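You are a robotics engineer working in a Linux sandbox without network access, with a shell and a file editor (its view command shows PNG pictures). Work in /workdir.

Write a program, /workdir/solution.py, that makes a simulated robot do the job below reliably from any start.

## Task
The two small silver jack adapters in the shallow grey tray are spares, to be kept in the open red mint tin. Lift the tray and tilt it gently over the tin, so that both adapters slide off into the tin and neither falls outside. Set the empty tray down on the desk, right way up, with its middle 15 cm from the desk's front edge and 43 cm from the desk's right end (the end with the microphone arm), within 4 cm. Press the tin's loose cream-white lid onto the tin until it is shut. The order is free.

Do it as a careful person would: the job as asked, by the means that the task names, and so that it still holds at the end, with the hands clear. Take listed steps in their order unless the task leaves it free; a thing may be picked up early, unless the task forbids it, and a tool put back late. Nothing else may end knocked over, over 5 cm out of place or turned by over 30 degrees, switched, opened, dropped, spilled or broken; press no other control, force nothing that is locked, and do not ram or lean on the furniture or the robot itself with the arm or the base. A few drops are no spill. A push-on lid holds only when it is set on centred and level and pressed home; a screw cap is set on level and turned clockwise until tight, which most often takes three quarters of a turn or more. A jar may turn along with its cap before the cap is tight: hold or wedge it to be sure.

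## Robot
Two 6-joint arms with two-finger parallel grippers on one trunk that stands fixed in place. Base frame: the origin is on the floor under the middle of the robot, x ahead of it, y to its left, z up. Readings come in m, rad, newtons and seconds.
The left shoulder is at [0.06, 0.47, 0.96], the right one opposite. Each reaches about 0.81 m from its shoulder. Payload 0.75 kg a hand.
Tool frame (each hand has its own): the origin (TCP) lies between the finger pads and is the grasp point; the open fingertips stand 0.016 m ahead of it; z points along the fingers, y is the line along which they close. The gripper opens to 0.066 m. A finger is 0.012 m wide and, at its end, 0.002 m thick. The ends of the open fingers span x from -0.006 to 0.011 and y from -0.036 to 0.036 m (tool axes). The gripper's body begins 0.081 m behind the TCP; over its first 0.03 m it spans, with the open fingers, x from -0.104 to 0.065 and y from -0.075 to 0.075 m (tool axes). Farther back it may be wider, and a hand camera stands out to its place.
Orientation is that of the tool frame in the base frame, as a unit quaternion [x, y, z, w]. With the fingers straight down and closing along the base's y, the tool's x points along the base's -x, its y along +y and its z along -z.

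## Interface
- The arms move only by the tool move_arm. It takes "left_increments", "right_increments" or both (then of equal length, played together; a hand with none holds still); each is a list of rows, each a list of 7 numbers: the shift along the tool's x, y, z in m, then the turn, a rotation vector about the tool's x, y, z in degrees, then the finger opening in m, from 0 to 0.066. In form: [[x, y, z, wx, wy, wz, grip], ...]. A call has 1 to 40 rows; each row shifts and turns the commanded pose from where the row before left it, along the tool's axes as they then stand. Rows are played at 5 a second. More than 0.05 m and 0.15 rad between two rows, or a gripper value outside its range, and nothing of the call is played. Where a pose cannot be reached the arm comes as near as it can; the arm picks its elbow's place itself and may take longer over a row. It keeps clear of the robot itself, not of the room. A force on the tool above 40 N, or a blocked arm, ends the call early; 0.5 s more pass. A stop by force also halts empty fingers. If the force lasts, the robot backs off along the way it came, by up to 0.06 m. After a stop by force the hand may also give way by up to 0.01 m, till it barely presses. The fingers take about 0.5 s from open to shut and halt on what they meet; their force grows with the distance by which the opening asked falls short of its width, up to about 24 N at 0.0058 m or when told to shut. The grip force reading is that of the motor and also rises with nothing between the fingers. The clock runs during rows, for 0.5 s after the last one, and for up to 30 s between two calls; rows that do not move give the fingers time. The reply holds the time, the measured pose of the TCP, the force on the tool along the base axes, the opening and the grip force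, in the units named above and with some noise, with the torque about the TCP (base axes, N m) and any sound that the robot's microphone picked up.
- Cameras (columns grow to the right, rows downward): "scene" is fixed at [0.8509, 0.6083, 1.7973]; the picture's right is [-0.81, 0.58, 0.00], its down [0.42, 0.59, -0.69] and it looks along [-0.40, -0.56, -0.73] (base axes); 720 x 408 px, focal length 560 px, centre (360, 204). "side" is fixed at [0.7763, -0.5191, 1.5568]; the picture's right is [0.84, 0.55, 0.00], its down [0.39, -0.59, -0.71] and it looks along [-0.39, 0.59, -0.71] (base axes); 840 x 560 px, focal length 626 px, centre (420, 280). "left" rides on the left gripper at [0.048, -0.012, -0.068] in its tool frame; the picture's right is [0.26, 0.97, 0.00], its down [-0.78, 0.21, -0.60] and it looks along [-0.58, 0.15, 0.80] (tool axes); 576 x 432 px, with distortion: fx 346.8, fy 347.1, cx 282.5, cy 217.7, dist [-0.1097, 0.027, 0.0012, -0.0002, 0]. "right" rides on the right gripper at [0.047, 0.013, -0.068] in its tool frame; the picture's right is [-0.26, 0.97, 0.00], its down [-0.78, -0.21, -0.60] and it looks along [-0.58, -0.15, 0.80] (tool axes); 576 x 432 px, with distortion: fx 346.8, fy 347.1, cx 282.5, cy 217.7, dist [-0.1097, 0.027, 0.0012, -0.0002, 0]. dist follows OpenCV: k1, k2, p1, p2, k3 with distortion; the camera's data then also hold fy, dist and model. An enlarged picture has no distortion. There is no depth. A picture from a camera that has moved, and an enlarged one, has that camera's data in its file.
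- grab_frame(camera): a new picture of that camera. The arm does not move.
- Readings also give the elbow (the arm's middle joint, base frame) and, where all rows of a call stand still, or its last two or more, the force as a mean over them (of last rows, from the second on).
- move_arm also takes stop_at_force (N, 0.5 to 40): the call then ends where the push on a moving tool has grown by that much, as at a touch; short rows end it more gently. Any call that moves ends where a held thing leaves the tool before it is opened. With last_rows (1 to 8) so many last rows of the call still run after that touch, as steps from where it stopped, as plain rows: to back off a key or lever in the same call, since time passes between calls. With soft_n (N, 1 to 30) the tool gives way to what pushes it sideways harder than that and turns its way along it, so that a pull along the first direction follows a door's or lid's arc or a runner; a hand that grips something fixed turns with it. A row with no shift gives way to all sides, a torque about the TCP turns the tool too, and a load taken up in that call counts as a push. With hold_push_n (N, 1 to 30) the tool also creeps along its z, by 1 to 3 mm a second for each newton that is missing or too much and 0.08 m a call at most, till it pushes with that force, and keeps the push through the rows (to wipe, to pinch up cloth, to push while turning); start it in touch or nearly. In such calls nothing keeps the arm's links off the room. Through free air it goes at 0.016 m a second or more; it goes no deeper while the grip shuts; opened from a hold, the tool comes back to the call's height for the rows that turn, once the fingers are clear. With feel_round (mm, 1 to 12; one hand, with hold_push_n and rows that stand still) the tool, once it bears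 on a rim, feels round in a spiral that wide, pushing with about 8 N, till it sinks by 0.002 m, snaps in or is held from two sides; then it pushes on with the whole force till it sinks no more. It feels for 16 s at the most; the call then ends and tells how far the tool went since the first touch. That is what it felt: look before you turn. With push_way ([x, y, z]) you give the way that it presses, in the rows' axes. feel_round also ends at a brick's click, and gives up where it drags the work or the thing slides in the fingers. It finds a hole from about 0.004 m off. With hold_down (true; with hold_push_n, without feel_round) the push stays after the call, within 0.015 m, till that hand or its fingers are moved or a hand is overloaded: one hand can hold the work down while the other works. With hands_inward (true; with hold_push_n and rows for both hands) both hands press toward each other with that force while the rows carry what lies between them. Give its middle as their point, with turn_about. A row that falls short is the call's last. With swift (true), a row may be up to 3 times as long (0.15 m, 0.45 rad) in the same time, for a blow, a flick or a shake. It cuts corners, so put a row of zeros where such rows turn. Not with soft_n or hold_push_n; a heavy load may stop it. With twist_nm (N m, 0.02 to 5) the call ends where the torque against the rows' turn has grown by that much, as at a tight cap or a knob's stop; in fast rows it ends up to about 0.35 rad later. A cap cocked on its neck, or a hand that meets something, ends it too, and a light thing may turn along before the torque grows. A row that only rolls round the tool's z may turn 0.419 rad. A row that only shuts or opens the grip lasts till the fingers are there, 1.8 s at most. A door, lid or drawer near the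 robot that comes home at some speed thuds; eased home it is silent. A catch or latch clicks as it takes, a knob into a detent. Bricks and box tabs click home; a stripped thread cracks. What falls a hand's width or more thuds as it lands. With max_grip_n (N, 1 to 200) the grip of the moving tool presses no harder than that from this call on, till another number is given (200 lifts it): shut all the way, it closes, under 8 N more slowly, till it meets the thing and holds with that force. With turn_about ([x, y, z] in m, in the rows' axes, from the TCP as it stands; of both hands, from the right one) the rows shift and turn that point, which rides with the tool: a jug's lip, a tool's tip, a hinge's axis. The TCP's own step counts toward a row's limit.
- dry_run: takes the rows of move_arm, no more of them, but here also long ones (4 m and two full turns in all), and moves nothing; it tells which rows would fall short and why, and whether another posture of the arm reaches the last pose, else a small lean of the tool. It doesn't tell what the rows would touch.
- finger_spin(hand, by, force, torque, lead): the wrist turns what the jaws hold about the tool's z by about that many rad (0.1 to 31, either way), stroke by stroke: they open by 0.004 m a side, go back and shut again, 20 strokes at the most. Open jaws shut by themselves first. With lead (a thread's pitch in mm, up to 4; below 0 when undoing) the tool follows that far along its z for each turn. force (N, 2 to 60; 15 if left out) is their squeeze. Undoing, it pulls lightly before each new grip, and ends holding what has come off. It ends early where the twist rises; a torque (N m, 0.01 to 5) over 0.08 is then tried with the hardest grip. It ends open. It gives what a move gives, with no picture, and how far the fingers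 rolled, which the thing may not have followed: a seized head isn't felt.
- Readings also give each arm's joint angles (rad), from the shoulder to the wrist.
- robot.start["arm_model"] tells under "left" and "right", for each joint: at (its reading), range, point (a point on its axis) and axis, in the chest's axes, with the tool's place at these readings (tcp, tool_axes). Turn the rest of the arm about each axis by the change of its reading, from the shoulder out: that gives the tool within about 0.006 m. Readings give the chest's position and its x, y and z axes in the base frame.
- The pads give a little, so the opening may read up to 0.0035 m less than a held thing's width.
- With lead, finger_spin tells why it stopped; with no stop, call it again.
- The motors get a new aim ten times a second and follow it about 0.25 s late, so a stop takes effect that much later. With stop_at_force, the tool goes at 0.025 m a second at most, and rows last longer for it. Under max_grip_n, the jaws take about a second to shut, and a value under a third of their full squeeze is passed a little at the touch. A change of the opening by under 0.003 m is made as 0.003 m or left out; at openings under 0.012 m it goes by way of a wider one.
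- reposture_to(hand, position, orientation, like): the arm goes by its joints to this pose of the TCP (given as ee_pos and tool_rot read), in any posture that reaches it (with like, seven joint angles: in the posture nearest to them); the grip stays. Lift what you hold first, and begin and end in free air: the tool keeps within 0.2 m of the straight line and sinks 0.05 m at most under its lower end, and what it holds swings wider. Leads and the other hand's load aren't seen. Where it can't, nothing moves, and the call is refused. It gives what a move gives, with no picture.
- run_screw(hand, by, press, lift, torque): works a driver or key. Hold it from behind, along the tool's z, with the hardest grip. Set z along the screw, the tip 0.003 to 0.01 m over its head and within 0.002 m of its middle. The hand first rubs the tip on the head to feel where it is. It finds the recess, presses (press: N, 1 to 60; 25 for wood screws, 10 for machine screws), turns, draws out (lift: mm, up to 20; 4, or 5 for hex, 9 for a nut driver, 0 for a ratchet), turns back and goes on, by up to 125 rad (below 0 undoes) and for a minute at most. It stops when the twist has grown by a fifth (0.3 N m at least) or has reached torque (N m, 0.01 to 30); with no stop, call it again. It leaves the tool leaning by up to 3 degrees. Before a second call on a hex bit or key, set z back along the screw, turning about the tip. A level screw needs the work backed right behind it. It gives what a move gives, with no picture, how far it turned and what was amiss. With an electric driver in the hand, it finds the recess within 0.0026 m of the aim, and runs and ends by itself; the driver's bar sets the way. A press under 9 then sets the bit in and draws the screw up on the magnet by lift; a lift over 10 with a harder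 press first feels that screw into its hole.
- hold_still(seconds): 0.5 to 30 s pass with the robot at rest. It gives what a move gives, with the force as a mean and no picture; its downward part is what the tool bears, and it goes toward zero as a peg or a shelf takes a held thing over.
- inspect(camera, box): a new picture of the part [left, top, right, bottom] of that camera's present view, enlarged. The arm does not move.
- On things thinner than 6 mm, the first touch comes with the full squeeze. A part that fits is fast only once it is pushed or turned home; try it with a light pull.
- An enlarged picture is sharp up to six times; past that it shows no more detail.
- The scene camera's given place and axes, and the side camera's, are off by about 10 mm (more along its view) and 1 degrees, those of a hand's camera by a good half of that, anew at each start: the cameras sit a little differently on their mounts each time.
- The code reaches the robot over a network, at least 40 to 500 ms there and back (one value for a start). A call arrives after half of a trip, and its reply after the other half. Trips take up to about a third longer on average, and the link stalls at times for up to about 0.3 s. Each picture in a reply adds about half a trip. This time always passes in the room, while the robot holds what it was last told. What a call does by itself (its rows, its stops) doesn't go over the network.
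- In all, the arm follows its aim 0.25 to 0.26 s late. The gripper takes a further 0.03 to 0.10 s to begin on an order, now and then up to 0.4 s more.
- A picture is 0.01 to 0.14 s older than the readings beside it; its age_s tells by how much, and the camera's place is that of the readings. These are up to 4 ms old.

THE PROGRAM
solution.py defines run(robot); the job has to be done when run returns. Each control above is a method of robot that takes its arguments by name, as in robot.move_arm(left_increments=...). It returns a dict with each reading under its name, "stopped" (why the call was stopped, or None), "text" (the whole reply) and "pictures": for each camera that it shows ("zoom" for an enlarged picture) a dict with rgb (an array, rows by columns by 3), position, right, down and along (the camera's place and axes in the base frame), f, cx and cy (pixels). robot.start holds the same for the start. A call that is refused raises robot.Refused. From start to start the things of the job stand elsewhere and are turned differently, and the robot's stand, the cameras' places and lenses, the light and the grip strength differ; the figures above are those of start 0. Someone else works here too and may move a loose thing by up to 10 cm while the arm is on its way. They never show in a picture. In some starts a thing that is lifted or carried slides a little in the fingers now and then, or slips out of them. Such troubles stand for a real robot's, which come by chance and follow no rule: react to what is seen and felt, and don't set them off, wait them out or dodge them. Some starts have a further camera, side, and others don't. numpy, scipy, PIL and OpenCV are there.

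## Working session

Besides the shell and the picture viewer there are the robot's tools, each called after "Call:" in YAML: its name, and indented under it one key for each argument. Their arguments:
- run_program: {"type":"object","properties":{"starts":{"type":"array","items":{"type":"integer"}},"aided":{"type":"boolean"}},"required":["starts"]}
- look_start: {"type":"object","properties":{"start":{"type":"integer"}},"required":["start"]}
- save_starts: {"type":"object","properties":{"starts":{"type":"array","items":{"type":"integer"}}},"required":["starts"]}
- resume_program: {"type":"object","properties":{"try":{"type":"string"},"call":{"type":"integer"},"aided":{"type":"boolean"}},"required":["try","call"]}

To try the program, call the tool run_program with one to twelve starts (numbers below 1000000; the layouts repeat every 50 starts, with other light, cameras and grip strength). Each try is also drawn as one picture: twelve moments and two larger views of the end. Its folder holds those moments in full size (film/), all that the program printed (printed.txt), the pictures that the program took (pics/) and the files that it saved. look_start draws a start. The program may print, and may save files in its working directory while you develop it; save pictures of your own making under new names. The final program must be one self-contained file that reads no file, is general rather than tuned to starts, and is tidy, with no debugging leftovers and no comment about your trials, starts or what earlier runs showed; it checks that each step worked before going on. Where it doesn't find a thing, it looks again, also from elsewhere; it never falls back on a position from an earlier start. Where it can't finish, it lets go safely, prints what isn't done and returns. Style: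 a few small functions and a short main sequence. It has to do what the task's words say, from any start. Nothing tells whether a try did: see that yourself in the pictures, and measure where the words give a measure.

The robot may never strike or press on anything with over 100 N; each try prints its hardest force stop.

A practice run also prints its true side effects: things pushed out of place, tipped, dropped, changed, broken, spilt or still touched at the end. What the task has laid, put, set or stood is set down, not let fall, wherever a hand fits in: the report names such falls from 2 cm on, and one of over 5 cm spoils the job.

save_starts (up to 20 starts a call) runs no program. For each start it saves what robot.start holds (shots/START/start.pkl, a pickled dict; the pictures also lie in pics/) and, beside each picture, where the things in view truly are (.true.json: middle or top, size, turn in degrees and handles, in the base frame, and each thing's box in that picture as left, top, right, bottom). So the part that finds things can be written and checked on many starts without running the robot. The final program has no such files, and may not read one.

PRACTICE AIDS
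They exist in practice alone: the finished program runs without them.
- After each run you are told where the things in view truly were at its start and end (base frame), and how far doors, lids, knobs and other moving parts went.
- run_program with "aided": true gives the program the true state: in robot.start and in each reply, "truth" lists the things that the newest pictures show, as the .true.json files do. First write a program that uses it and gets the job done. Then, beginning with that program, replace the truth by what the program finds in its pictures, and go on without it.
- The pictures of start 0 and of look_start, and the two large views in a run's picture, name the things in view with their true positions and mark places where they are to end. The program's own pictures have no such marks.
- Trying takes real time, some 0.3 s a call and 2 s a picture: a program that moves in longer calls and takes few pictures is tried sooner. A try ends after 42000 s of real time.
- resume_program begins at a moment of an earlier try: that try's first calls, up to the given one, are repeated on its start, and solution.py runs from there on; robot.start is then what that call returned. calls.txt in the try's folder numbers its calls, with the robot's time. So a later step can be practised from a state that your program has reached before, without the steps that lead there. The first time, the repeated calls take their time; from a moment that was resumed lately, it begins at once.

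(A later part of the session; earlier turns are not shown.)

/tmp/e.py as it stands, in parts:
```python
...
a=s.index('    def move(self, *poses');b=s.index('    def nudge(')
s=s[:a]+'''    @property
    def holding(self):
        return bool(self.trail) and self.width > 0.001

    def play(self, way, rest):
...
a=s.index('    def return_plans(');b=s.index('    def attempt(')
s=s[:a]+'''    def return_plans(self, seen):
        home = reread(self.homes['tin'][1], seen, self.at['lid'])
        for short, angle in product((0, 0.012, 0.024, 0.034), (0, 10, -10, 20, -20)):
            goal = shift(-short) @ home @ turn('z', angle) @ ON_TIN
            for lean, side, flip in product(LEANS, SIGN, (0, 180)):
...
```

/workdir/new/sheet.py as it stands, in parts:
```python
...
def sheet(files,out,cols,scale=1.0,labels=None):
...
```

```bash
cd /workdir; ls runs/065_start40 runs/065_start40/pics | head -60; cat runs/065_start40/printed.txt; grep -n "def search" -A70 src/d_steps.py
```

```text
runs/065_start40:
calls.txt
film
film.png
pics
printed.txt
solution.py

runs/065_start40/pics:
000_left.json
000_left.png
000_right.json
000_right.png
000_scene.json
000_scene.png
000_side.json
000_side.png
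002_right.json
002_right.png
005_left.json
005_left.png
007_right.json
007_right.png
008_zoom.json
008_zoom.png
014_right.json
014_right.png
015_zoom.json
015_zoom.png
016_right.json
016_right.png
020_right.json
020_right.png
021_zoom.json
021_zoom.png
022_right.json
022_right.png
027_right.json
027_right.png
028_zoom.json
028_zoom.png
029_right.json
029_right.png
032_right.json
032_right.png
033_zoom.json
033_zoom.png
034_zoom.json
034_zoom.png
038_right.json
038_right.png
039_zoom.json
039_zoom.png
040_right.json
040_right.png
045_right.json
045_right.png
046_zoom.json
046_zoom.png
047_right.json
Trouble: the tin is not found.
Trouble: the tin is not found.
Trouble: the tin is not found.
Trouble: the tin is not found.
Trouble: the tin is not found.
Trouble: the tin is not found.
Trouble: the tin is not found.
Trouble: the tin is not found.
Trouble: the tin is not found.
Trouble: the tin is not found.
Not done: finding the things, pouring the adapters into the tin, setting the tray down at its goal, shutting the tin, putting the tin back with its lid shut.
81:    def search(self, arm, shape, radius, *places):
82-        """Look for a thing round some places, from above the robot and from several sides."""
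83-        arm.opening, sign = OPEN, SIGN[arm.side]
84-        for aside, near in product((0, -0.1, 0.06), places):
85-            eye = 0.12, sign * (min(sign * near[1, 3], -0.07) + aside), 1.15
86-            arm.move(arm.aimed(eye, near[:3, 3]), rest=2)
87-            with suppress(Trouble):
88-                T = find(arm, shape, near, radius)
89-                if T[0, 3] > self.front[0, 3] - 0.015:  # else it is something below the desk
90-                    return self.note(shape, T, near)
91-        raise Trouble(f'the {shape.name} is not found')
92-
93-    def examine(self, arm, shape):
94-        """A thing's pose as an arm sees it from close by; it is searched for if it is gone."""
95-        arm.opening = OPEN
96-        for _ in range(3):
97-            near = self.at[shape.name]
98-            arm.move(arm.viewpoint(near @ shift(z=shape.height / 2)), rest=2)
99-            try:
100-                T = find(arm, shape, near, 0.14)
101-            except Trouble:
102-                on_tin = [ON_TIN @ self.at['tin']] if shape is LID else []
103-                self.search(arm, shape, 0.25, shift(z=DESK - near[2, 3]) @ near, *on_tin)
104-                continue
105-            self.note(shape, T, near)
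106-            if apart(T, near) < 0.05:
107-                return T
108-        raise Trouble(f'the {shape.name} is not seen from close by')
109-
110-    def strain(self, side, *poses):
111-        """Like stretch, and inf too if the arm would meet the desk, its shelf or its gear."""
112-        x, y, z = np.vstack([apply(inv(self.front) @ T, HAND_BODY) for T in poses]).T
113-        floor = np.select([x > 0.378, y > 0.43, x > 0.28], [0.18, 0.1, 0.06], 0.03)
114-        limb = np.vstack([forearm(side, T) for T in poses])
115-        gap = cdist(limb, apply(self.front, MICROPHONE)).min()
116-        if np.any(z < floor) or gap < 0.085:
117-            return np.inf
118-        return stretch(side, *poses) + 1000 * (max(x.max() - 0.355, 0) + max(0.1 - gap, 0))
119-
120-    def choose(self, shape, plans):
121-        """The easiest of the plans, or None if none can be carried out."""
122-        T, best, least = self.at[shape.name], None, np.inf
123-        for plan in sorted(plans, key=lambda plan: plan.cost):
124-            if plan.cost < least:
125-                poses = [P @ plan.grasp for P in (T, LIFT @ T, *plan.way)]
126-                view = self.arms[plan.side].viewpoint(T)
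127-                cost = plan.cost + 2 * self.strain(plan.side, view, hover(poses[0]), *poses)
128-                if cost < least:
129-                    best, least = plan, cost
130-        return best
131-
132-    def confirm(self, shape, plans):
133-        """An arm's easiest plan once it has seen the thing from close by, and the pose it saw."""
134-        first = self.choose(shape, plans()) or next(iter(plans()))
135-        for side in dict.fromkeys(plan.side for plan in (first, *plans())):
136-            T = self.examine(self.use(side), shape)
137-            plan = self.choose(shape, (plan for plan in plans() if plan.side == side))
138-            if plan:
139-                return plan, T
140-        raise Trouble(f'the {shape.name} is out of reach')
141-
142-    def take(self, shape, plans):
143-        """Grasp a thing by the easiest plan. Returns that and the pose it was seen in."""
144-        plan, T = self.confirm(shape, plans)
145-        arm = self.arms[plan.side]
146-        arm.opening = min(plan.width + 0.028, OPEN)
147-        if shape is ADAPTER:
148-            arm.move(hover(T @ plan.grasp) @ shift(0.03), rest=2)
149-            with suppress(Trouble):
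150-                T = find(arm, shape, T, 0.03)
151-        else:
```

```bash
cd /workdir; cat src/e_job.py
```

```text
# ---------------------------------------------------------------- the job

TRAY_GOAL = shift(0.15, 0.43)  # from the desk's front right corner
TRAY_TURN = turn('z', 65)  # how the tray is turned at its goal
WORK = turn('z', 85)  # how the tin is turned while it is filled and shut
POUR_GRASP = pinch(-(TRAY.length - TRAY_WALL) / 2, 0, TRAY_FLOOR + 0.012, -90, -25)
# Views of the desk: its front edge's angle above the camera's axis, and the way from its end.
DESK_VIEWS = ((28, 0.25), (30, 0.23), (26, 0.25), (32, 0.21),
              (28, 0.21), (24, 0.29), (34, 0.23), (30, 0.3))
TILTS = (65, 70, 78, 86, 93, 100, 107, 114, 120)  # the tray's rim holds the adapters back till late
LEANS = (10, 20, 30, 40, 50)
WALLS = (0, 90, 180, 270)
# A grasp near the middle keeps a thing from swinging. One near its end reaches farther, and lets
# the camera see past it.
MIDDLE, END = 0.007, 0.02


def cross_grasp(back, z, flip, lean, skew=0):
    """A grasp across the tin or its lid, some way back from its middle."""
    return turn('z', flip) @ pinch(-back, 0, z, skew, lean)


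def wall_grasp(shape, thickness, z, wall, flip, lean):
    """A pinch of the wall at the heading wall; on the tin past its middle, to clear the next."""
    across = shape.width if wall % 180 else shape.length
    past = 0.008 * np.sign(flip) if shape is TIN else 0
    return turn('z', wall) @ pinch((across - thickness) / 2, past, z, flip, lean)


def tipped(angle):
    """The tray tilted toward its lip (the wall at +y), with that at y = 0 and its foot at z = 0."""
    tray = turn('x', -angle)
    low = apply(tray, TRAY.hulls[0])[:, 2].min()
    lip = apply(tray, (0, TRAY.width / 2 - TRAY_WALL, TRAY.height))
    return shift(0, -lip[1], -low) @ tray


def pouring(angle, along=None):
    """The tray's pose in the tin's frame, with the adapter that is due to leave over the opening.

    The one farther from the lip comes to lie on the other and leaves first.
    """
    first, second = along or (0, 0)
    x = first + (second - first) * np.interp(angle, (100, 114), (0.2, 0.8))
    gap = np.interp(angle, (65, 86), (0.032, 0.015))
    return shift(-x, -0.011, TIN.height + gap) @ tipped(angle)


def pour_way(tray, tin, angle):
    """The tray's way from the desk to above the tin; it is tilted by the angle while still low."""
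    lip = tray @ inv(tipped(0))
    return [*(LIFT @ lip @ tipped(a) for a in (0, angle / 2, angle)),
            shift(z=0.1) @ lip @ tipped(angle), tin @ pouring(angle)]


class Job(Handler):
    """The steps of the job. Each raises Trouble unless it worked, and may then be tried again."""

    def __init__(self, robot):
        super().__init__(robot)
        self.faults = Trouble, robot.Refused, ValueError, cv2.error  # a picture may be unusable
        self.goal = None  # the tray's
        self.along = None  # where the adapters were last seen in the tray
        self.tilted = False  # whether pouring has begun
        self.both_in = False  # whether both adapters have been seen in the tin

    @property
    def emptied(self):
        return self.tilted and self.along is None

    @property
    def lid_on_tin(self):
        return self.at['lid'][2, 3] > DESK + 0.03

    # ------------------------------------------------------------ finding the things

    def survey(self):
        """Calibrate the hands' cameras; find the tray and its goal, the lid and the tin."""
        for side, xs in (('right', (0.19, 0.23, 0.15)), ('left', (0.29, 0.25, 0.33))):
            self.arms[side].calibrate(hand(x, -0.21 * SIGN[side], 1.08, -20, 5) for x in xs)
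        self.search(self.arms['right'], TRAY, 0.25, shift(0.45, -0.13, DESK) @ TRAY_TURN)
        self.goal = self.measure_desk()
        self.front = shift(*self.goal[:3, 3]) @ shift(-0.15, 0.115)
        front, arm = self.front[0, 3], self.use('left')
        self.search(arm, LID, 0.2, shift(front + 0.1, 0.15, DESK))
        self.search(arm, TIN, 0.25, shift(front + 0.18, 0.05, DESK))
        self.examine(arm, LID)

    def view_desk(self, corner, pitch, aside, least, slack):
        """The tray and the desk's corner in one view, aimed by where the corner should be."""
        arm, x, y, height = self.use('right'), 0.1, corner[1, 3] + aside, 0.44
        ahead = height * np.tan(np.arctan2(corner[0, 3] - x, height) + np.radians(pitch))
        self.park(arm)
        arm.opening = 0
        arm.move(arm.aimed((x, y, DESK + height), (x + ahead, y, DESK)), rest=3)
        tray, picture = find(arm, TRAY, self.at['tray'], 0.14, least), arm.look()
        if abs(picture.height(tray) - picture.height(shift(z=DESK - 0.005))) > slack:
            raise Trouble('the tray is not seen at the height of the desk')
        return tray, desk_corner(picture, tray)

    def measure_desk(self):
        """The tray's goal, from two views of the desk that agree and a close one of the tray."""
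        corner, ways = shift(-0.16, -0.54) @ self.at['tray'], []
        for limits, view in product(((0.65, 0.013), (0.55, 0.022)), DESK_VIEWS):
            with suppress(Trouble):
                tray, corner = self.view_desk(corner, *view, *limits)
                way = (TRAY_GOAL - inv(corner) @ tray)[:2, 3]
                if any(norm(way - earlier) < 0.012 for earlier in ways):
                    return shift(*self.at['tray'][:2, 3] + way, DESK) @ TRAY_TURN
                self.examine_tray()
                ways.append(way)
        raise Trouble('the tray and the edges of the desk are not seen together')

    def examine_tray(self):
        """See from close by where the tray stands and what lies in it."""
        arm = self.use('right')
        T = facing(self.examine(arm, TRAY), TRAY_TURN)
        self.at['tray'] = facing(self.at['tray'], T)
        self.along = adapters_along(arm.look(TRAY, T, 0.005), T)

    # ------------------------------------------------------------ placing the tray and the tin

    def tray_plans(self):
        """Ways to take the tray to its goal; best by a short wall, where no adapter rolls."""
        way = [LIFT @ LIFT @ self.goal, self.goal]
        for lean, wall, flip in product((20, 35, 50), WALLS, (90, -90)):
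            grasp = wall_grasp(TRAY, TRAY_WALL, TRAY_FLOOR + 0.012, wall, flip, lean)
            yield Plan('right', grasp, TRAY_WALL, way, lean + wall % 180)

    def place_tray(self):
        """Shift the tray until it is seen at its goal."""
        for _ in range(4):
            self.examine_tray()
            miss = inv(self.goal) @ self.at['tray']
            if norm(miss[:2, 3]) < 0.022 and (self.emptied or abs(heading(miss)) < 12):
                return
            self.carry(TRAY, self.tray_plans, 0.01)
        raise Trouble('the tray does not get to its goal')

    def bother(self, tin):
        """How hard it is to fill and shut the tin at a pose: 0 at best, inf if impossible."""
        tin = facing(tin, WORK)
        lid = ON_TIN @ tin @ cross_grasp(END, 0.011, 180, 30)
        crowding = max(0.17 - apart(tin, self.at['tray']), 0.115 - apart(tin, self.at['lid']), 0)
        if abs(heading(tin) - heading(WORK)) > 12 or tin[0, 3] < 0.4 or crowding > 0.035:
            return np.inf
        return (600 * crowding + self.strain('left', LIFT @ lid, lid)
                + self.strain('right', *(tin @ pouring(a) @ POUR_GRASP for a in TILTS[1::4])))

    def tin_plans(self):
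        """Ways to take the tin, across it or else by a wall, to the place of least bother."""
        ys = sorted(np.arange(-0.1, 0.07, 0.01), key=abs)
        places = [shift(x, y, DESK) @ WORK for x in (0.43, 0.455) for y in ys]
        bother, work = min(((self.bother(T), T) for T in places), key=lambda pair: pair[0])
        goals = work, work @ turn('z', 180)
        for skew, lean, side, goal in product((0, 12, -12), LEANS, SIGN, goals):
            way, cost = [LIFT @ goal, goal], lean + 2 * abs(skew) + bother
            for back, flip in product((MIDDLE, END), (0, 180)):
                grasp = cross_grasp(back, 0.052, flip, lean, skew)
                yield Plan(side, grasp, TIN.width, way, cost + 20 * (back == END))
            for wall, flip in product(WALLS, (90 + skew, -90 + skew)):
                grasp = wall_grasp(TIN, TIN_WALL, 0.062, wall, flip, lean)
                yield Plan(side, grasp, TIN_WALL, way, cost + 60)

    def ready_tin(self):
        """Bring the tin to where both arms reach it well."""
        for _ in range(4):
            if self.bother(self.at['tin']) < 25:
                self.examine(self.use('left'), TIN)
                if self.bother(self.at['tin']) < 25:
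                    return
            self.carry(TIN, self.tin_plans)
        raise Trouble('the tin does not get to a good place')

    # ------------------------------------------------------------ pouring

    def pour_plans(self):
        """The one way to take the tray for pouring."""
        tray, tin = self.at['tray'], facing(self.at['tin'], WORK)
        return [Plan('right', POUR_GRASP, TRAY_WALL, pour_way(tray, tin, TILTS[0]))]

    def pour(self):
        """Tilt the tray over the tin and set it down again."""
        self.ready_tin()
        arm, tin = self.use('right'), facing(self.at['tin'], WORK)
        arm.move(arm.viewpoint(tin @ shift(z=TIN.height / 2)), rest=2)
        tin = level(find(arm, TIN, tin, 0.06))
        _, home = self.take(TRAY, self.pour_plans)
        self.tilted = True
        tin, grasp = self.tilt_tray(home, shift(z=(home - tin)[2, 3] + 0.01) @ tin)
        tin = shift(z=0.02) @ tin
        way = tin @ pouring(TILTS[-1], self.along), *pour_way(home, tin, 90)[::-1]
        arm.follow(*(T @ grasp for T in way))
        arm.put(home @ grasp)

    def adapter_plans(self, place):
        """Ways to take an adapter from the desk to a place."""
        for lean, flip, goal in product(LEANS[:3], (0, 180), (place, place @ turn('z', 180))):
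            grasp = turn('z', flip) @ pinch(0, 0, 0.011, 0, lean)
            yield Plan('right', grasp, ADAPTER.width, [LIFT @ goal, goal], lean)

    def gather(self):
        """Lay adapters that have fallen on the desk back into the tray, side by side."""
        arm = self.use('right')
        for _ in range(2):
            try:
                self.search(arm, ADAPTER, 0.25, self.at['tray'], self.at['tin'])
            except Trouble:
                return
            self.examine_tray()
            place = self.at['tray'] @ shift(np.clip(np.mean(self.along or 0), -0.04, 0.04))
            self.carry(ADAPTER, partial(self.adapter_plans, place))

    def fill_tin(self):
        """Pour until both adapters are seen in the tin, or none is left on the tray or the desk."""
        if self.tilted:
            self.gather()
        self.place_tray()
        if not self.emptied:
            self.pour()
            self.examine_tray()
            self.both_in = self.emptied and self.look_into_tin()
            if not self.both_in:
                raise Trouble('the adapters are not both seen in the tin')

    def watch_tin(self, angle):
        """The tin as the left camera sees it from where a tray with that tilt is not edge-on."""
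        arm, near = self.arms['left'], facing(self.at['tin'], WORK)
        eye = (0.24, 0.15, 0.24) if angle < 90 else (0.19, 0.2, 0.21)
        arm.move(arm.aimed(apply(near, eye), apply(near, (0, -0.025, 0.155))), rest=2)
        tin = find(arm, TIN, near, 0.05)
        if apart(tin, near) > 0.03:
            raise Trouble('the tin has been moved')
        return tin

    def tilt_tray(self, home, tin):
        """Tilt the held tray step by step, each time until the left camera sees it in its place.

        Returns the tin's pose and the grasp on the tray as they then hold for the right arm.
        """
        arm, grasp = self.arms['right'], POUR_GRASP
        self.watch_tin(TILTS[0])
        arm.lift()
        arm.follow(*(T @ grasp for T in pour_way(home, tin, TILTS[0])[1:]))
        for angle in TILTS:
            aim, span = pouring(angle, self.along), 0.03 if angle < 75 else 0.015
            for tolerance in (0.008, 0.01, 0.012, 0.015):
                arm.nudge(tin @ aim @ grasp, speed=0.05 if angle < 80 else 0.025)
                arm.settle(tin @ aim @ grasp, within=0.003)
                seen = self.watch_tin(angle)
                guess = seen @ inv(tin) @ arm.pose @ inv(grasp)
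                tray = inv(seen) @ sight(self.arms['left'], TILTED_TRAY, guess, 0.3, span,
                                         turns=(-10, 0, 10, 20), axis='x')
                tin = shift(*(arm.pose - tin @ tray @ grasp)[:3, 3]) @ tin
                grasp = inv(tin @ tray) @ arm.pose
                if norm((tray - aim)[:3, 3]) < tolerance:
                    break
            else:
                raise Trouble('the tray does not get to its place over the tin')
        return tin, grasp

    def look_into_tin(self):
        """Whether both adapters are seen in the tin from straight above."""
        tin = self.at['tin']
        arm, yaw = (self.use('right'), 0) if tin[1, 3] < 0.02 else (self.use('left'), 180)
        view, both = arm.viewpoint(tin @ shift(z=TIN.height / 2)), False
        arm.opening = OPEN
        arm.move(view, rest=0)
        for aside in (0, 0.01, -0.01):
            camera = shift(*tin[:3, 3] + (aside, 0, 0.22)) @ turn('z', yaw) @ turn('x', 180)
            above = camera @ inv(arm.mount)
            if not both and stretch(arm.side, view, above) < np.inf:
                arm.move(above)
                arm.settle(above, 0.004, 0.01)
                arm.move(rest=2)
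                with suppress(Trouble):
                    tin = sight(arm, TIN, tin, 0.5, 0.025)
                    both = holds_two(arm.look(TIN, tin), tin)
        arm.move(view, rest=0)
        return both

    # ------------------------------------------------------------ shutting the tin

    def lid_plans(self):
        """Ways to take the lid, from the desk or from the tin, to above the tin."""
        above = LIFT @ (self.at['lid'] if self.lid_on_tin else ON_TIN @ self.at['tin'])
        risen = shift(z=(above - self.at['lid'])[2, 3]) @ self.at['lid']
        for lean, flip in product(LEANS, (0, 180)):
            goal = facing(above, WORK) @ turn('z', 180 + flip)
            yield Plan('left', cross_grasp(END, 0.011, flip, lean), LID.width, [risen, goal], lean)

    def set_lid(self, plan, T):
        """Set the held lid on the tin, steered by the camera's view of both. Returns its pose."""
        arm, sunk = self.arms['left'], shift(z=(T - self.at['lid'])[2, 3])
        grasp = inv(sight(arm, HELD_LID, arm.pose @ inv(plan.grasp), 0.3, 0.008)) @ arm.pose
        tin, span = sunk @ plan.way[-1] @ inv(LIFT @ ON_TIN), 0.025
        backed_off = tin @ ON_TIN @ shift(z=0.008) @ grasp @ shift(z=-0.02)
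        arm.follow(sunk @ plan.way[0] @ grasp, backed_off)
        for _ in range(5):
            arm.move(rest=2)
            lid = sight(arm, HELD_LID, arm.pose @ inv(grasp), 0.3, 0.006)
            tin = sight(arm, SHADED_TIN, tin, 0.4, span, hidden=apply(lid, AROUND_LID))
            grasp, span = inv(lid) @ arm.pose, 0.008
            goal = tin @ ON_TIN @ shift(z=0.016) @ grasp
            miss = inv(goal @ inv(grasp)) @ lid
            if norm(miss[:2, 3]) < 0.0012 and miss[2, 3] < 0.006 and abs(heading(miss)) < 1.5:
                break
            arm.settle(goal, 0.001, 0.004)
        self.note(TIN, facing(tin, self.at['tin']), self.at['tin'])
        self.at['lid'] = ON_TIN @ self.at['tin']
        goal = shift(0, 0.001, -0.016) @ goal  # the arm creeps outward as it sinks
        return arm.put(goal, within=0.0015) @ inv(grasp)

    def press_lid(self, lid):
        """Press on the lid's middle with the shut fingers."""
        arm = self.arms['left']
        arm.set_fingers(0)
        top = shift(*lid[:3, 3]) @ pinch(0, 0, LID.height + 0.011, -55, 25)
        arm.touch_down(top)
        arm.press()
        arm.settle(LIFT @ top, 0.005, 0.008)

    def shut_tin(self):
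        """Set the lid on the tin and press until it snaps; one that lifts the tin is shut."""
        if not self.lid_on_tin:
            self.ready_tin()
            self.both_in = self.both_in or self.look_into_tin()
        self.homes.setdefault('tin', ('left', self.at['tin']))
        plan, T = self.take(LID, self.lid_plans)
        arm = self.arms['left']
        standing = arm.look()
        arm.lift()
        self.ear.shut = self.lid_on_tin and red_unchanged(standing, arm.look()) > 0.8
        if self.ear.shut:
            arm.put(T @ plan.grasp)
        else:
            self.press_lid(self.set_lid(plan, T))
        if not self.ear.shut:
            raise Trouble('the lid is not heard to snap home')

    def return_plans(self, seen):
        """Ways to take the shut tin to its first place, or else a little short of it or turned.

        Failing those, the tin is only turned the way it stood, so that it can be grasped anew.
        """
        home = ON_TIN @ reread(self.homes['tin'][1], seen, self.at['lid'])
        swing = heading(inv(self.at['lid']) @ home)
        for side in SIGN:
            inward = (shoulder(side) - home[:3, 3])[:2]
            goals = [(shift(*short * inward / norm(inward)) @ home @ turn('z', angle),
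                      2000 * short + 3 * abs(angle))
                     for short in (0, 0.012, 0.024, 0.034) for angle in (0, 10, -10, 20, -20)]
            goals += [(self.at['lid'] @ turn('z', swing / parts), 250 * parts)
                      for parts in (1, 2) if abs(swing) > 25 * parts]
            for (goal, cost), back, flip, lean in product(goals, (MIDDLE, END), (0, 180), LEANS):
                grasp = cross_grasp(back, 0.0001 * (lean - 30), flip, lean)  # on the lid's sides
                cost += lean + 20 * (back == END)
                yield Plan(side, grasp, LID.width, [LIFT @ goal, goal], cost)

    def tin_at_home(self, distance, angle):
        """Whether the shut tin stands near its first place, for the arm that saw it there."""
        side, home = self.homes['tin']
        self.examine(self.use(side), LID)
        miss = inv(ON_TIN @ home) @ facing(self.at['lid'], home)
        return norm(miss[:3, 3]) < distance and abs(heading(miss)) < angle

    def return_tin(self):
        """Put the shut tin back where it stood, or as near to that as an arm reaches."""
        for limits in ((0.02, 12), (0.042, 25), (0.042, 25), (0.048, 28)):
            if not self.ear.shut:
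                self.shut_tin()
            if self.tin_at_home(*limits):
                return
            self.carry(LID, partial(self.return_plans, self.at['lid']))
        raise Trouble('the tin does not get back to its place')

    # ------------------------------------------------------------ trouble

    def attempt(self, step, tries=10):
        """Do a step; after trouble, let go safely and try it anew."""
        for _ in range(tries):
            try:
                step()
                return True
            except self.faults as trouble:
                print(f'Trouble: {trouble}.')
                self.clear()
        return False

    def clear(self):
        """Free both hands and take them off the desk."""
        for arm in self.arms.values():
            for _ in range(3):
                with suppress(*self.faults):
                    arm.let_go()
                    self.park(arm)
                    break


def run(robot):
    job = Job(robot)
    steps = [(job.survey, 'finding the things'),
             (job.fill_tin, 'pouring the adapters into the tin'),
             (job.place_tray, 'setting the tray down at its goal'),
             (job.shut_tin, 'shutting the tin'),
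             (job.return_tin, 'putting the tin back with its lid shut')]
    try:
        while steps and job.attempt(steps[0][0]):
            steps.pop(0)
    finally:
        job.clear()
    if steps:
        print(f'Not done: {", ".join(name for _, name in steps)}.')
    elif job.both_in:
        print('The job is done.')
    else:
        print('All steps are done, but the adapters could not both be made out in the tin.')
```

```bash
cd /workdir; ls runs/065_start40/pics | grep png | tr '\n' ' ' | head -c 3000; echo; head -70 runs/065_start40/calls.txt | cut -c1-200; cat pick.py; sed -n 1,80p src/d_steps.py
```

```text
000_left.png 000_right.png 000_scene.png 000_side.png 002_right.png 005_left.png 007_right.png 008_zoom.png 014_right.png 015_zoom.png 016_right.png 020_right.png 021_zoom.png 022_right.png 027_right.png 028_zoom.png 029_right.png 032_right.png 033_zoom.png 034_zoom.png 038_right.png 039_zoom.png 040_right.png 045_right.png 046_zoom.png 047_right.png 051_left.png 052_zoom.png 053_zoom.png 056_left.png 057_zoom.png 058_zoom.png 059_zoom.png 060_zoom.png 062_left.png 063_zoom.png 064_zoom.png 065_zoom.png 067_zoom.png 069_left.png 070_zoom.png 071_zoom.png 072_zoom.png 073_zoom.png 078_right.png 080_left.png 082_right.png 083_zoom.png 089_right.png 090_zoom.png 091_right.png 095_right.png 096_zoom.png 097_right.png 102_right.png 103_zoom.png 104_right.png 107_right.png 108_zoom.png 109_zoom.png 113_right.png 114_zoom.png 115_right.png 119_right.png 120_zoom.png 121_right.png 125_left.png 126_zoom.png 127_zoom.png 129_left.png 130_zoom.png 131_zoom.png 132_zoom.png 133_zoom.png 135_left.png 136_zoom.png 137_zoom.png 138_zoom.png 139_zoom.png 142_left.png 143_zoom.png 144_zoom.png 145_zoom.png 146_zoom.png 149_right.png 152_left.png 154_right.png 155_zoom.png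 160_right.png 161_zoom.png 162_right.png 165_right.png 166_zoom.png 168_right.png 171_right.png 172_zoom.png 173_right.png 176_right.png 177_zoom.png 178_zoom.png 182_right.png 183_zoom.png 184_right.png 187_right.png 188_zoom.png 189_right.png 193_left.png 194_zoom.png 195_zoom.png 197_left.png 198_zoom.png 199_zoom.png 200_zoom.png 201_zoom.png 203_left.png 204_zoom.png 206_zoom.png 207_zoom.png 208_zoom.png 210_left.png 211_zoom.png 212_zoom.png 213_zoom.png 214_zoom.png 217_right.png 220_left.png 222_right.png 223_zoom.png 227_right.png 228_zoom.png 229_right.png 233_right.png 234_zoom.png 235_right.png 239_right.png 240_zoom.png 241_right.png 243_right.png 244_zoom.png 245_zoom.png 249_right.png 250_zoom.png 251_right.png 254_right.png 255_zoom.png 256_right.png 260_left.png 261_zoom.png 262_zoom.png 264_left.png 265_zoom.png 266_zoom.png 267_zoom.png 268_zoom.png 270_left.png 271_zoom.png 272_zoom.png 273_zoom.png 274_zoom.png 276_left.png 277_zoom.png 278_zoom.png 279_zoom.png 280_zoom.png 284_right.png 286_left.png 288_right.png 289_zoom.png 293_right.png 294_zoom.png 295_right.png 299_right.png 300_zoom.png 301_right.png 304_right.png 305_zoom.png 306_right.png 309_right.png 310_zoom.png 311_zoom.png 314_right.png 315_zoom.png 316_right.png 319_right.png 320_zoom.png 321_right.png 325_left.png 326_zoom.png 327_zoom.png 329_left.png 330_zoom.png 331_zoom.png 332_zoom.png 333_zoom.png 335_left.png 336_zoom.png 337_zoom.png 338_zoom.png 339_zoom.png 341_left.png 342_zoom.png 343_zoom.png 344_zoom.png 345_zoom.png 349_right.png 351_left.png 353_right.png 354_zoom.png 358_right.png 359_zoom.png 360_right.png 364_right.png 365_zoom.png 366_right.png 369_right.png 370_zoom.png 371_right.png 373_right.png 374_zoom.png 375_zoom.png 379_right.png 380_zoom.png 381_right.png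 384_right.png 385_zoom.
1 2.4 s move_arm
2 2.5 s grab_frame
3 5.9 s move_arm
4 6.0 s grab_frame
5 8.3 s move_arm
6 8.4 s grab_frame
7 8.7 s inspect
8 12.7 s move_arm
9 15.3 s move_arm
10 19.1 s move_arm
11 19.2 s grab_frame
12 19.4 s inspect
13 21.7 s grab_frame
14 25.2 s move_arm
15 29.2 s move_arm
16 29.2 s grab_frame
17 29.5 s inspect
18 31.7 s grab_frame
19 35.6 s move_arm
20 39.4 s move_arm
21 39.5 s grab_frame
22 39.7 s inspect
23 42.1 s grab_frame
24 47.0 s move_arm
25 47.1 s grab_frame
26 47.3 s inspect
27 49.6 s inspect
28 52.3 s move_arm
29 56.5 s move_arm
30 56.5 s grab_frame
31 56.8 s inspect
32 59.0 s grab_frame
33 63.0 s move_arm
34 67.1 s move_arm
35 67.2 s grab_frame
36 67.5 s inspect
37 69.8 s grab_frame
38 73.7 s move_arm
39 76.3 s move_arm
40 76.4 s grab_frame
41 76.7 s inspect
42 77.0 s inspect
43 78.8 s move_arm
44 78.9 s grab_frame
45 79.2 s inspect
46 79.7 s inspect
47 80.2 s inspect
48 80.7 s inspect
49 82.9 s move_arm
50 83.0 s grab_frame
51 83.3 s inspect
52 83.8 s inspect
53 84.3 s inspect
54 84.8 s inspect
55 87.4 s move_arm
56 87.5 s grab_frame
57 87.8 s inspect
58 88.3 s inspect
59 88.8 s inspect
60 89.3 s inspect
61 93.1 s move_arm
62 96.1 s move_arm
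63 96.2 s grab_frame
64 98.3 s move_arm
65 98.4 s grab_frame
66 100.6 s move_arm
67 100.7 s grab_frame
68 101.0 s inspect
69 105.2 s move_arm
70 107.7 s move_arm
from show import *
L=logs(sys.argv[1])[0][1];ims=[];lab=[]
for i in map(int,sys.argv[2].split(',')):
    e=L[i];im=bgr(e)
    if 'T' in e: overlay(im,pic(e),SH[e['shape']],e['T'])
    ims.append(im);lab.append(f"{i} {e['tag']} {e.get('seen',0):.2f}")
sheet(ims,'v/a.png',int(sys.argv[3]),float(sys.argv[4]),lab)
# ---------------------------------------------------------------- handling things

DESK = 0.8  # the height of its top, roughly; each grasp and each setting down feels for it
ON_TIN = shift(z=TIN.height)
PARK = {'left': hand(0.24, 0.3, 1.02, -40, 10), 'right': hand(0.22, -0.28, 0.97, 40, 15)}
HAND_BODY = np.array([*product((-0.04, 0.04), (-0.075, 0.075), (-0.081, -0.11)),
                      *product((-0.104, 0.07), (-0.04, 0.04), (-0.07, -0.13))])
# The microphone hangs here, as seen from the front edge of the desk (Handler.front).
MICROPHONE = np.linspace((0.175, -0.16, 0.378), (0.208, -0.078, 0.455), 5)
# A way to move a thing: the arm, its pose in the thing's frame, the width between its fingers,
# the poses that the thing is to pass, and a cost for ranking.
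Plan = namedtuple('Plan', 'side grasp width way cost', defaults=[0])


def sight(arm, shape, guess, least, span=0.02, **options):
    """A thing's pose from an enlarged picture of the place where it should be."""
    T, seen = fit(arm.look(shape, guess, span + 0.01), shape, guess, span, **options)
    if seen < least:
        raise Trouble(f'the {shape.name} is not seen where it should be')
    return T


def find(arm, shape, near, radius, least=0.55):
    """A thing's pose, if it stands upright within a radius of near and in the camera's view."""
    picture = arm.look()
    if shape is ADAPTER:
        return spot_adapter(picture, near, radius)
    turns = range(0, 180, 10) if shape is TIN else (-5, 0, 5)
    for guess in (*spots(picture, shape, near, radius), near):
        wary = shape is LID and apart(guess, near) > 0.035  # other things are white too
        with suppress(Trouble):
            T = sight(arm, shape, guess, 0.72 if wary else least, 0.025, turns=turns, shown=1)
            standing = tilt(T) < 15 and abs((T - near)[2, 3]) < 0.05
            if standing and (not wary or reddish_below(arm.look(LID, T, 0.035), T)):
                return facing(T, near)
    raise Trouble(f'the {shape.name} is not seen standing near its place')


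def close_in(arm, shape, T, grasp):
    """Lower the open fingers round a tall thing, after a last look. Returns the pose it saw."""
    above = shift(z=0.03) @ grasp
    arm.settle(T @ above, height=0.006)
    arm.move(rest=2)
    with suppress(Trouble):
        T = sight(arm, shape, T, 0.5, 0.006, sway=0.02)
    arm.low = True
    arm.settle(T @ above, height=0.006)
    arm.settle(T @ grasp)
    if (arm.pose - T @ grasp)[2, 3] > 0.01:
        raise Trouble(f'a finger has landed on the {shape.name}')
    return T


class Handler:
    """Finds, grasps and carries things with the two arms."""

    def __init__(self, robot):
        self.ear = Ear()
        self.arms = {side: Arm(robot, side, self.ear) for side in SIGN}
        self.at = {}  # where each thing was last seen
        self.homes = {}  # which arm first took each thing, and from where
        self.front = frame()  # on the desk's front edge, once that has been measured

    def note(self, shape, T, like):
        """Keep a seen pose, set level at the height of another."""
        self.at[shape.name] = shift(z=(like - T)[2, 3]) @ level(T)

    def park(self, arm):
        """Take an empty hand up and back, beside the desk's things."""
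        if not np.allclose(arm.command, PARK[arm.side]):
            arm.opening = OPEN
            if arm.command[2, 3] < 0.92:
                arm.move(arm.viewpoint(shift(*arm.command[:2, 3], DESK + 0.02)), rest=0)
            arm.move(PARK[arm.side])

    def use(self, side):
        """An arm, once the other one is out of its way."""
        self.park(self.arms['left' if side == 'right' else 'right'])
        return self.arms[side]
```

View /workdir/runs/065_start40/film.png

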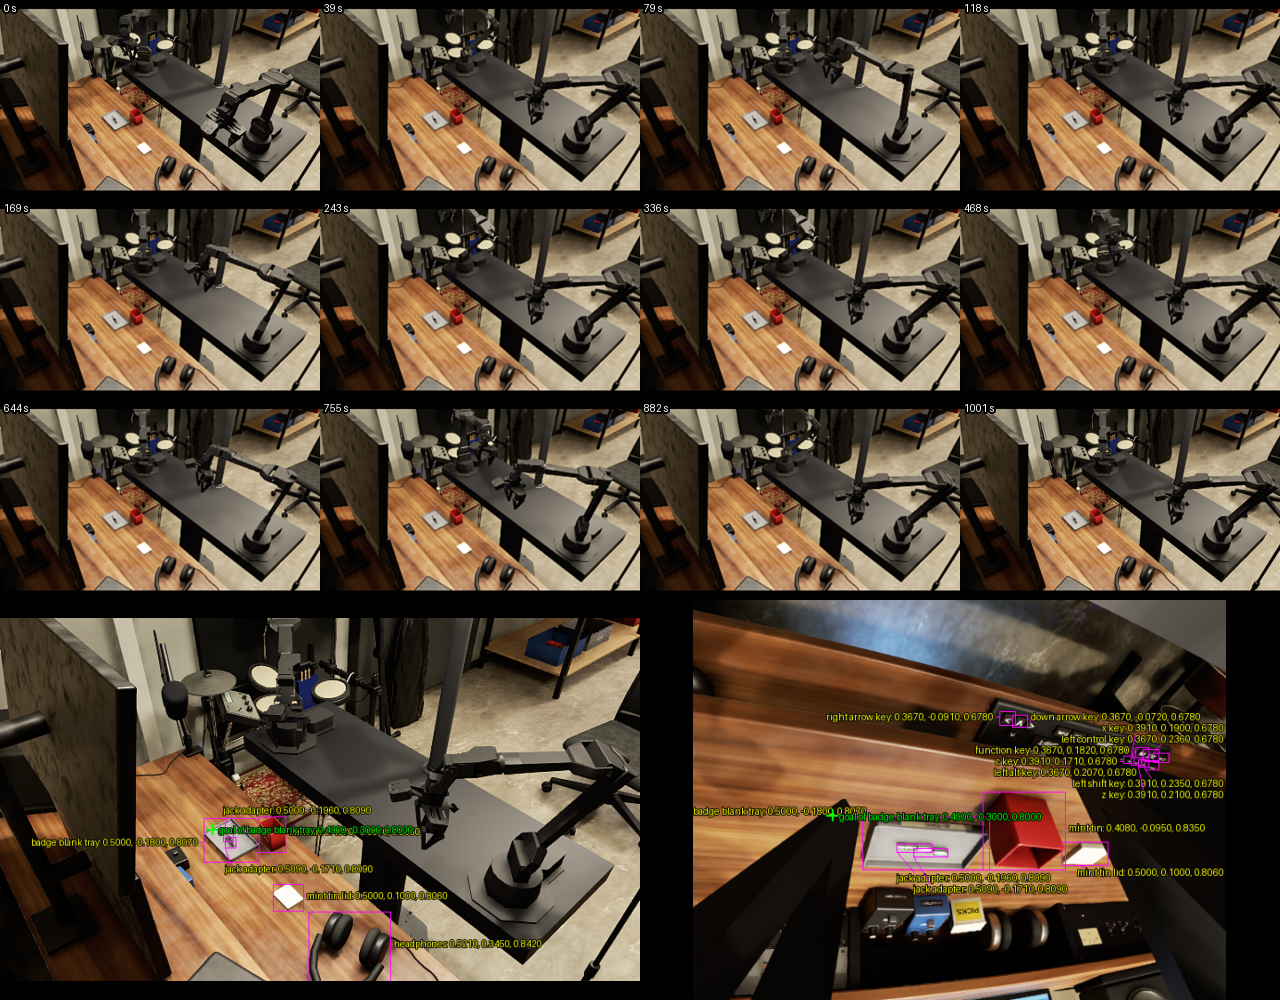

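```bash
cd /workdir; cat > t140.py <<'E'
import cv2, numpy as np
from show import sheet
d='runs/065_start40/pics/'
names='056_left 057_zoom 058_zoom 059_zoom 060_zoom 062_left 063_zoom 064_zoom 065_zoom 069_left 070_zoom 071_zoom'.split()
sheet([cv2.imread(d+n+'.png') for n in names],'v/a.png',4,0.6,names)
E
python3 t140.py; grep -n "def spots" -A45 src/b_vision.py; cat runs/065_start40/pics/000_scene.json | head -30
```

```text
268:def spots(picture, shape, near, radius, cell=0.003):
269-    """The likeliest poses of a shape that stands in the plane of near, within a radius of it."""
270-    steps = np.arange(-radius - 0.1, radius + 0.1, cell)
271-    plane = shift(*near[:3, 3]) @ shift(z=shape.hulls[0][:, 2].mean())
272-    image = overhead(picture, shape.colour, plane, steps, steps)
273-    way = np.hypot(steps[:, None], steps) / radius
274-    free = ~np.isnan(image) & (way < 1)
275-    image = np.nan_to_num(image, nan=np.nanmedian(np.r_[image.ravel(), 0]))
276-    ray, peaks = (plane - picture.pose)[:3, 3], {}
277-    scores = np.array([standing_out(image, cell, shape, ray, a) for a in range(0, 180, 10)])
278-    while len(peaks) < 3 and np.max(free * scores) > 0:
279-        k, i, j = np.unravel_index(np.argmax(free * scores), scores.shape)
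280-        peaks[steps[i], steps[j], 10 * k] = scores[k, i, j] * (1 - 0.3 * way[i, j] ** 2)
281-        free &= np.hypot(steps[:, None] - steps[i], steps - steps[j]) > 0.8 * shape.length
282-    return [shift(*near[:3, 3]) @ shift(x, y) @ turn('z', angle)
283-            for x, y, angle in sorted(peaks, key=peaks.get, reverse=True)]
284-
285-
286-def reddish_below(picture, lid):
287-    """Whether wood or the tin shows under a lid's edge, and not the sides of a white box."""
288-    below = solid(TIN.length, TIN.width, 0.015, (0, -0.01), (0, -0.02), (0, -0.03))
289-    image = picture.colour(redness, hidden=apply(lid, AROUND_LID))
290-    return np.nansum(np.sign(sample(image, picture.project(apply(lid, [below]))) - 0.09)) > 0
291-
292-
293-def spot_adapter(picture, near, radius):
294-    """The pose of a small bright bar that has bare wood all round it, within a radius of near."""
295-    steps, origin = np.arange(-radius - 0.04, radius + 0.04, 0.001), shift(*near[:3, 3])
296-    plane = origin @ shift(z=0.005)
297-    image, wood = (np.nan_to_num(overhead(picture, measure, plane, steps, steps))
298-                   for measure in (ADAPTER.colour, woodiness))
299-    bars = np.uint8(cv2.morphologyEx(image, cv2.MORPH_TOPHAT, np.ones((21, 21))) > 0.15)
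300-    bars = cv2.morphologyEx(bars, cv2.MORPH_CLOSE, np.ones((5, 5)))
301-    for contour in cv2.findContours(bars, cv2.RETR_EXTERNAL, cv2.CHAIN_APPROX_NONE)[0]:
302-        middle, sides, angle = cv2.minAreaRect(contour)
303-        y, x = steps[0] + 0.001 * np.array(middle)
304-        if 27 < max(sides) < 56 and 5 < min(sides) < 14 and np.hypot(x, y) < radius:
305-            box = np.int32(cv2.boxPoints((middle, np.add(sides, 16), angle)))
306-            rim = cv2.polylines(np.zeros_like(bars), [box], True, 1) > 0
307-            inside = cv2.fillPoly(np.zeros_like(bars), [contour], 1) > 0
308-            bare = (wood[rim] > 0.2) & (image[rim] < 0.64)
309-            if np.percentile(image[inside], 80) > 0.68 and bare.mean() > 0.75:
310-                angle = 90 * (sides[0] > sides[1]) - angle
311-                return facing(origin @ shift(x, y) @ turn('z', angle), near)
312-    raise Trouble('no adapter is seen on the desk')
313-
{"position": [0.9773, 0.7997, 1.8341], "right": [-0.7646, 0.6445, 0.0], "down": [0.4007, 0.4754, -0.7832], "along": [-0.5048, -0.5989, -0.6218], "f": 560.5, "cx": 360.0, "cy": 204.0, "age_s": 0.111}
```

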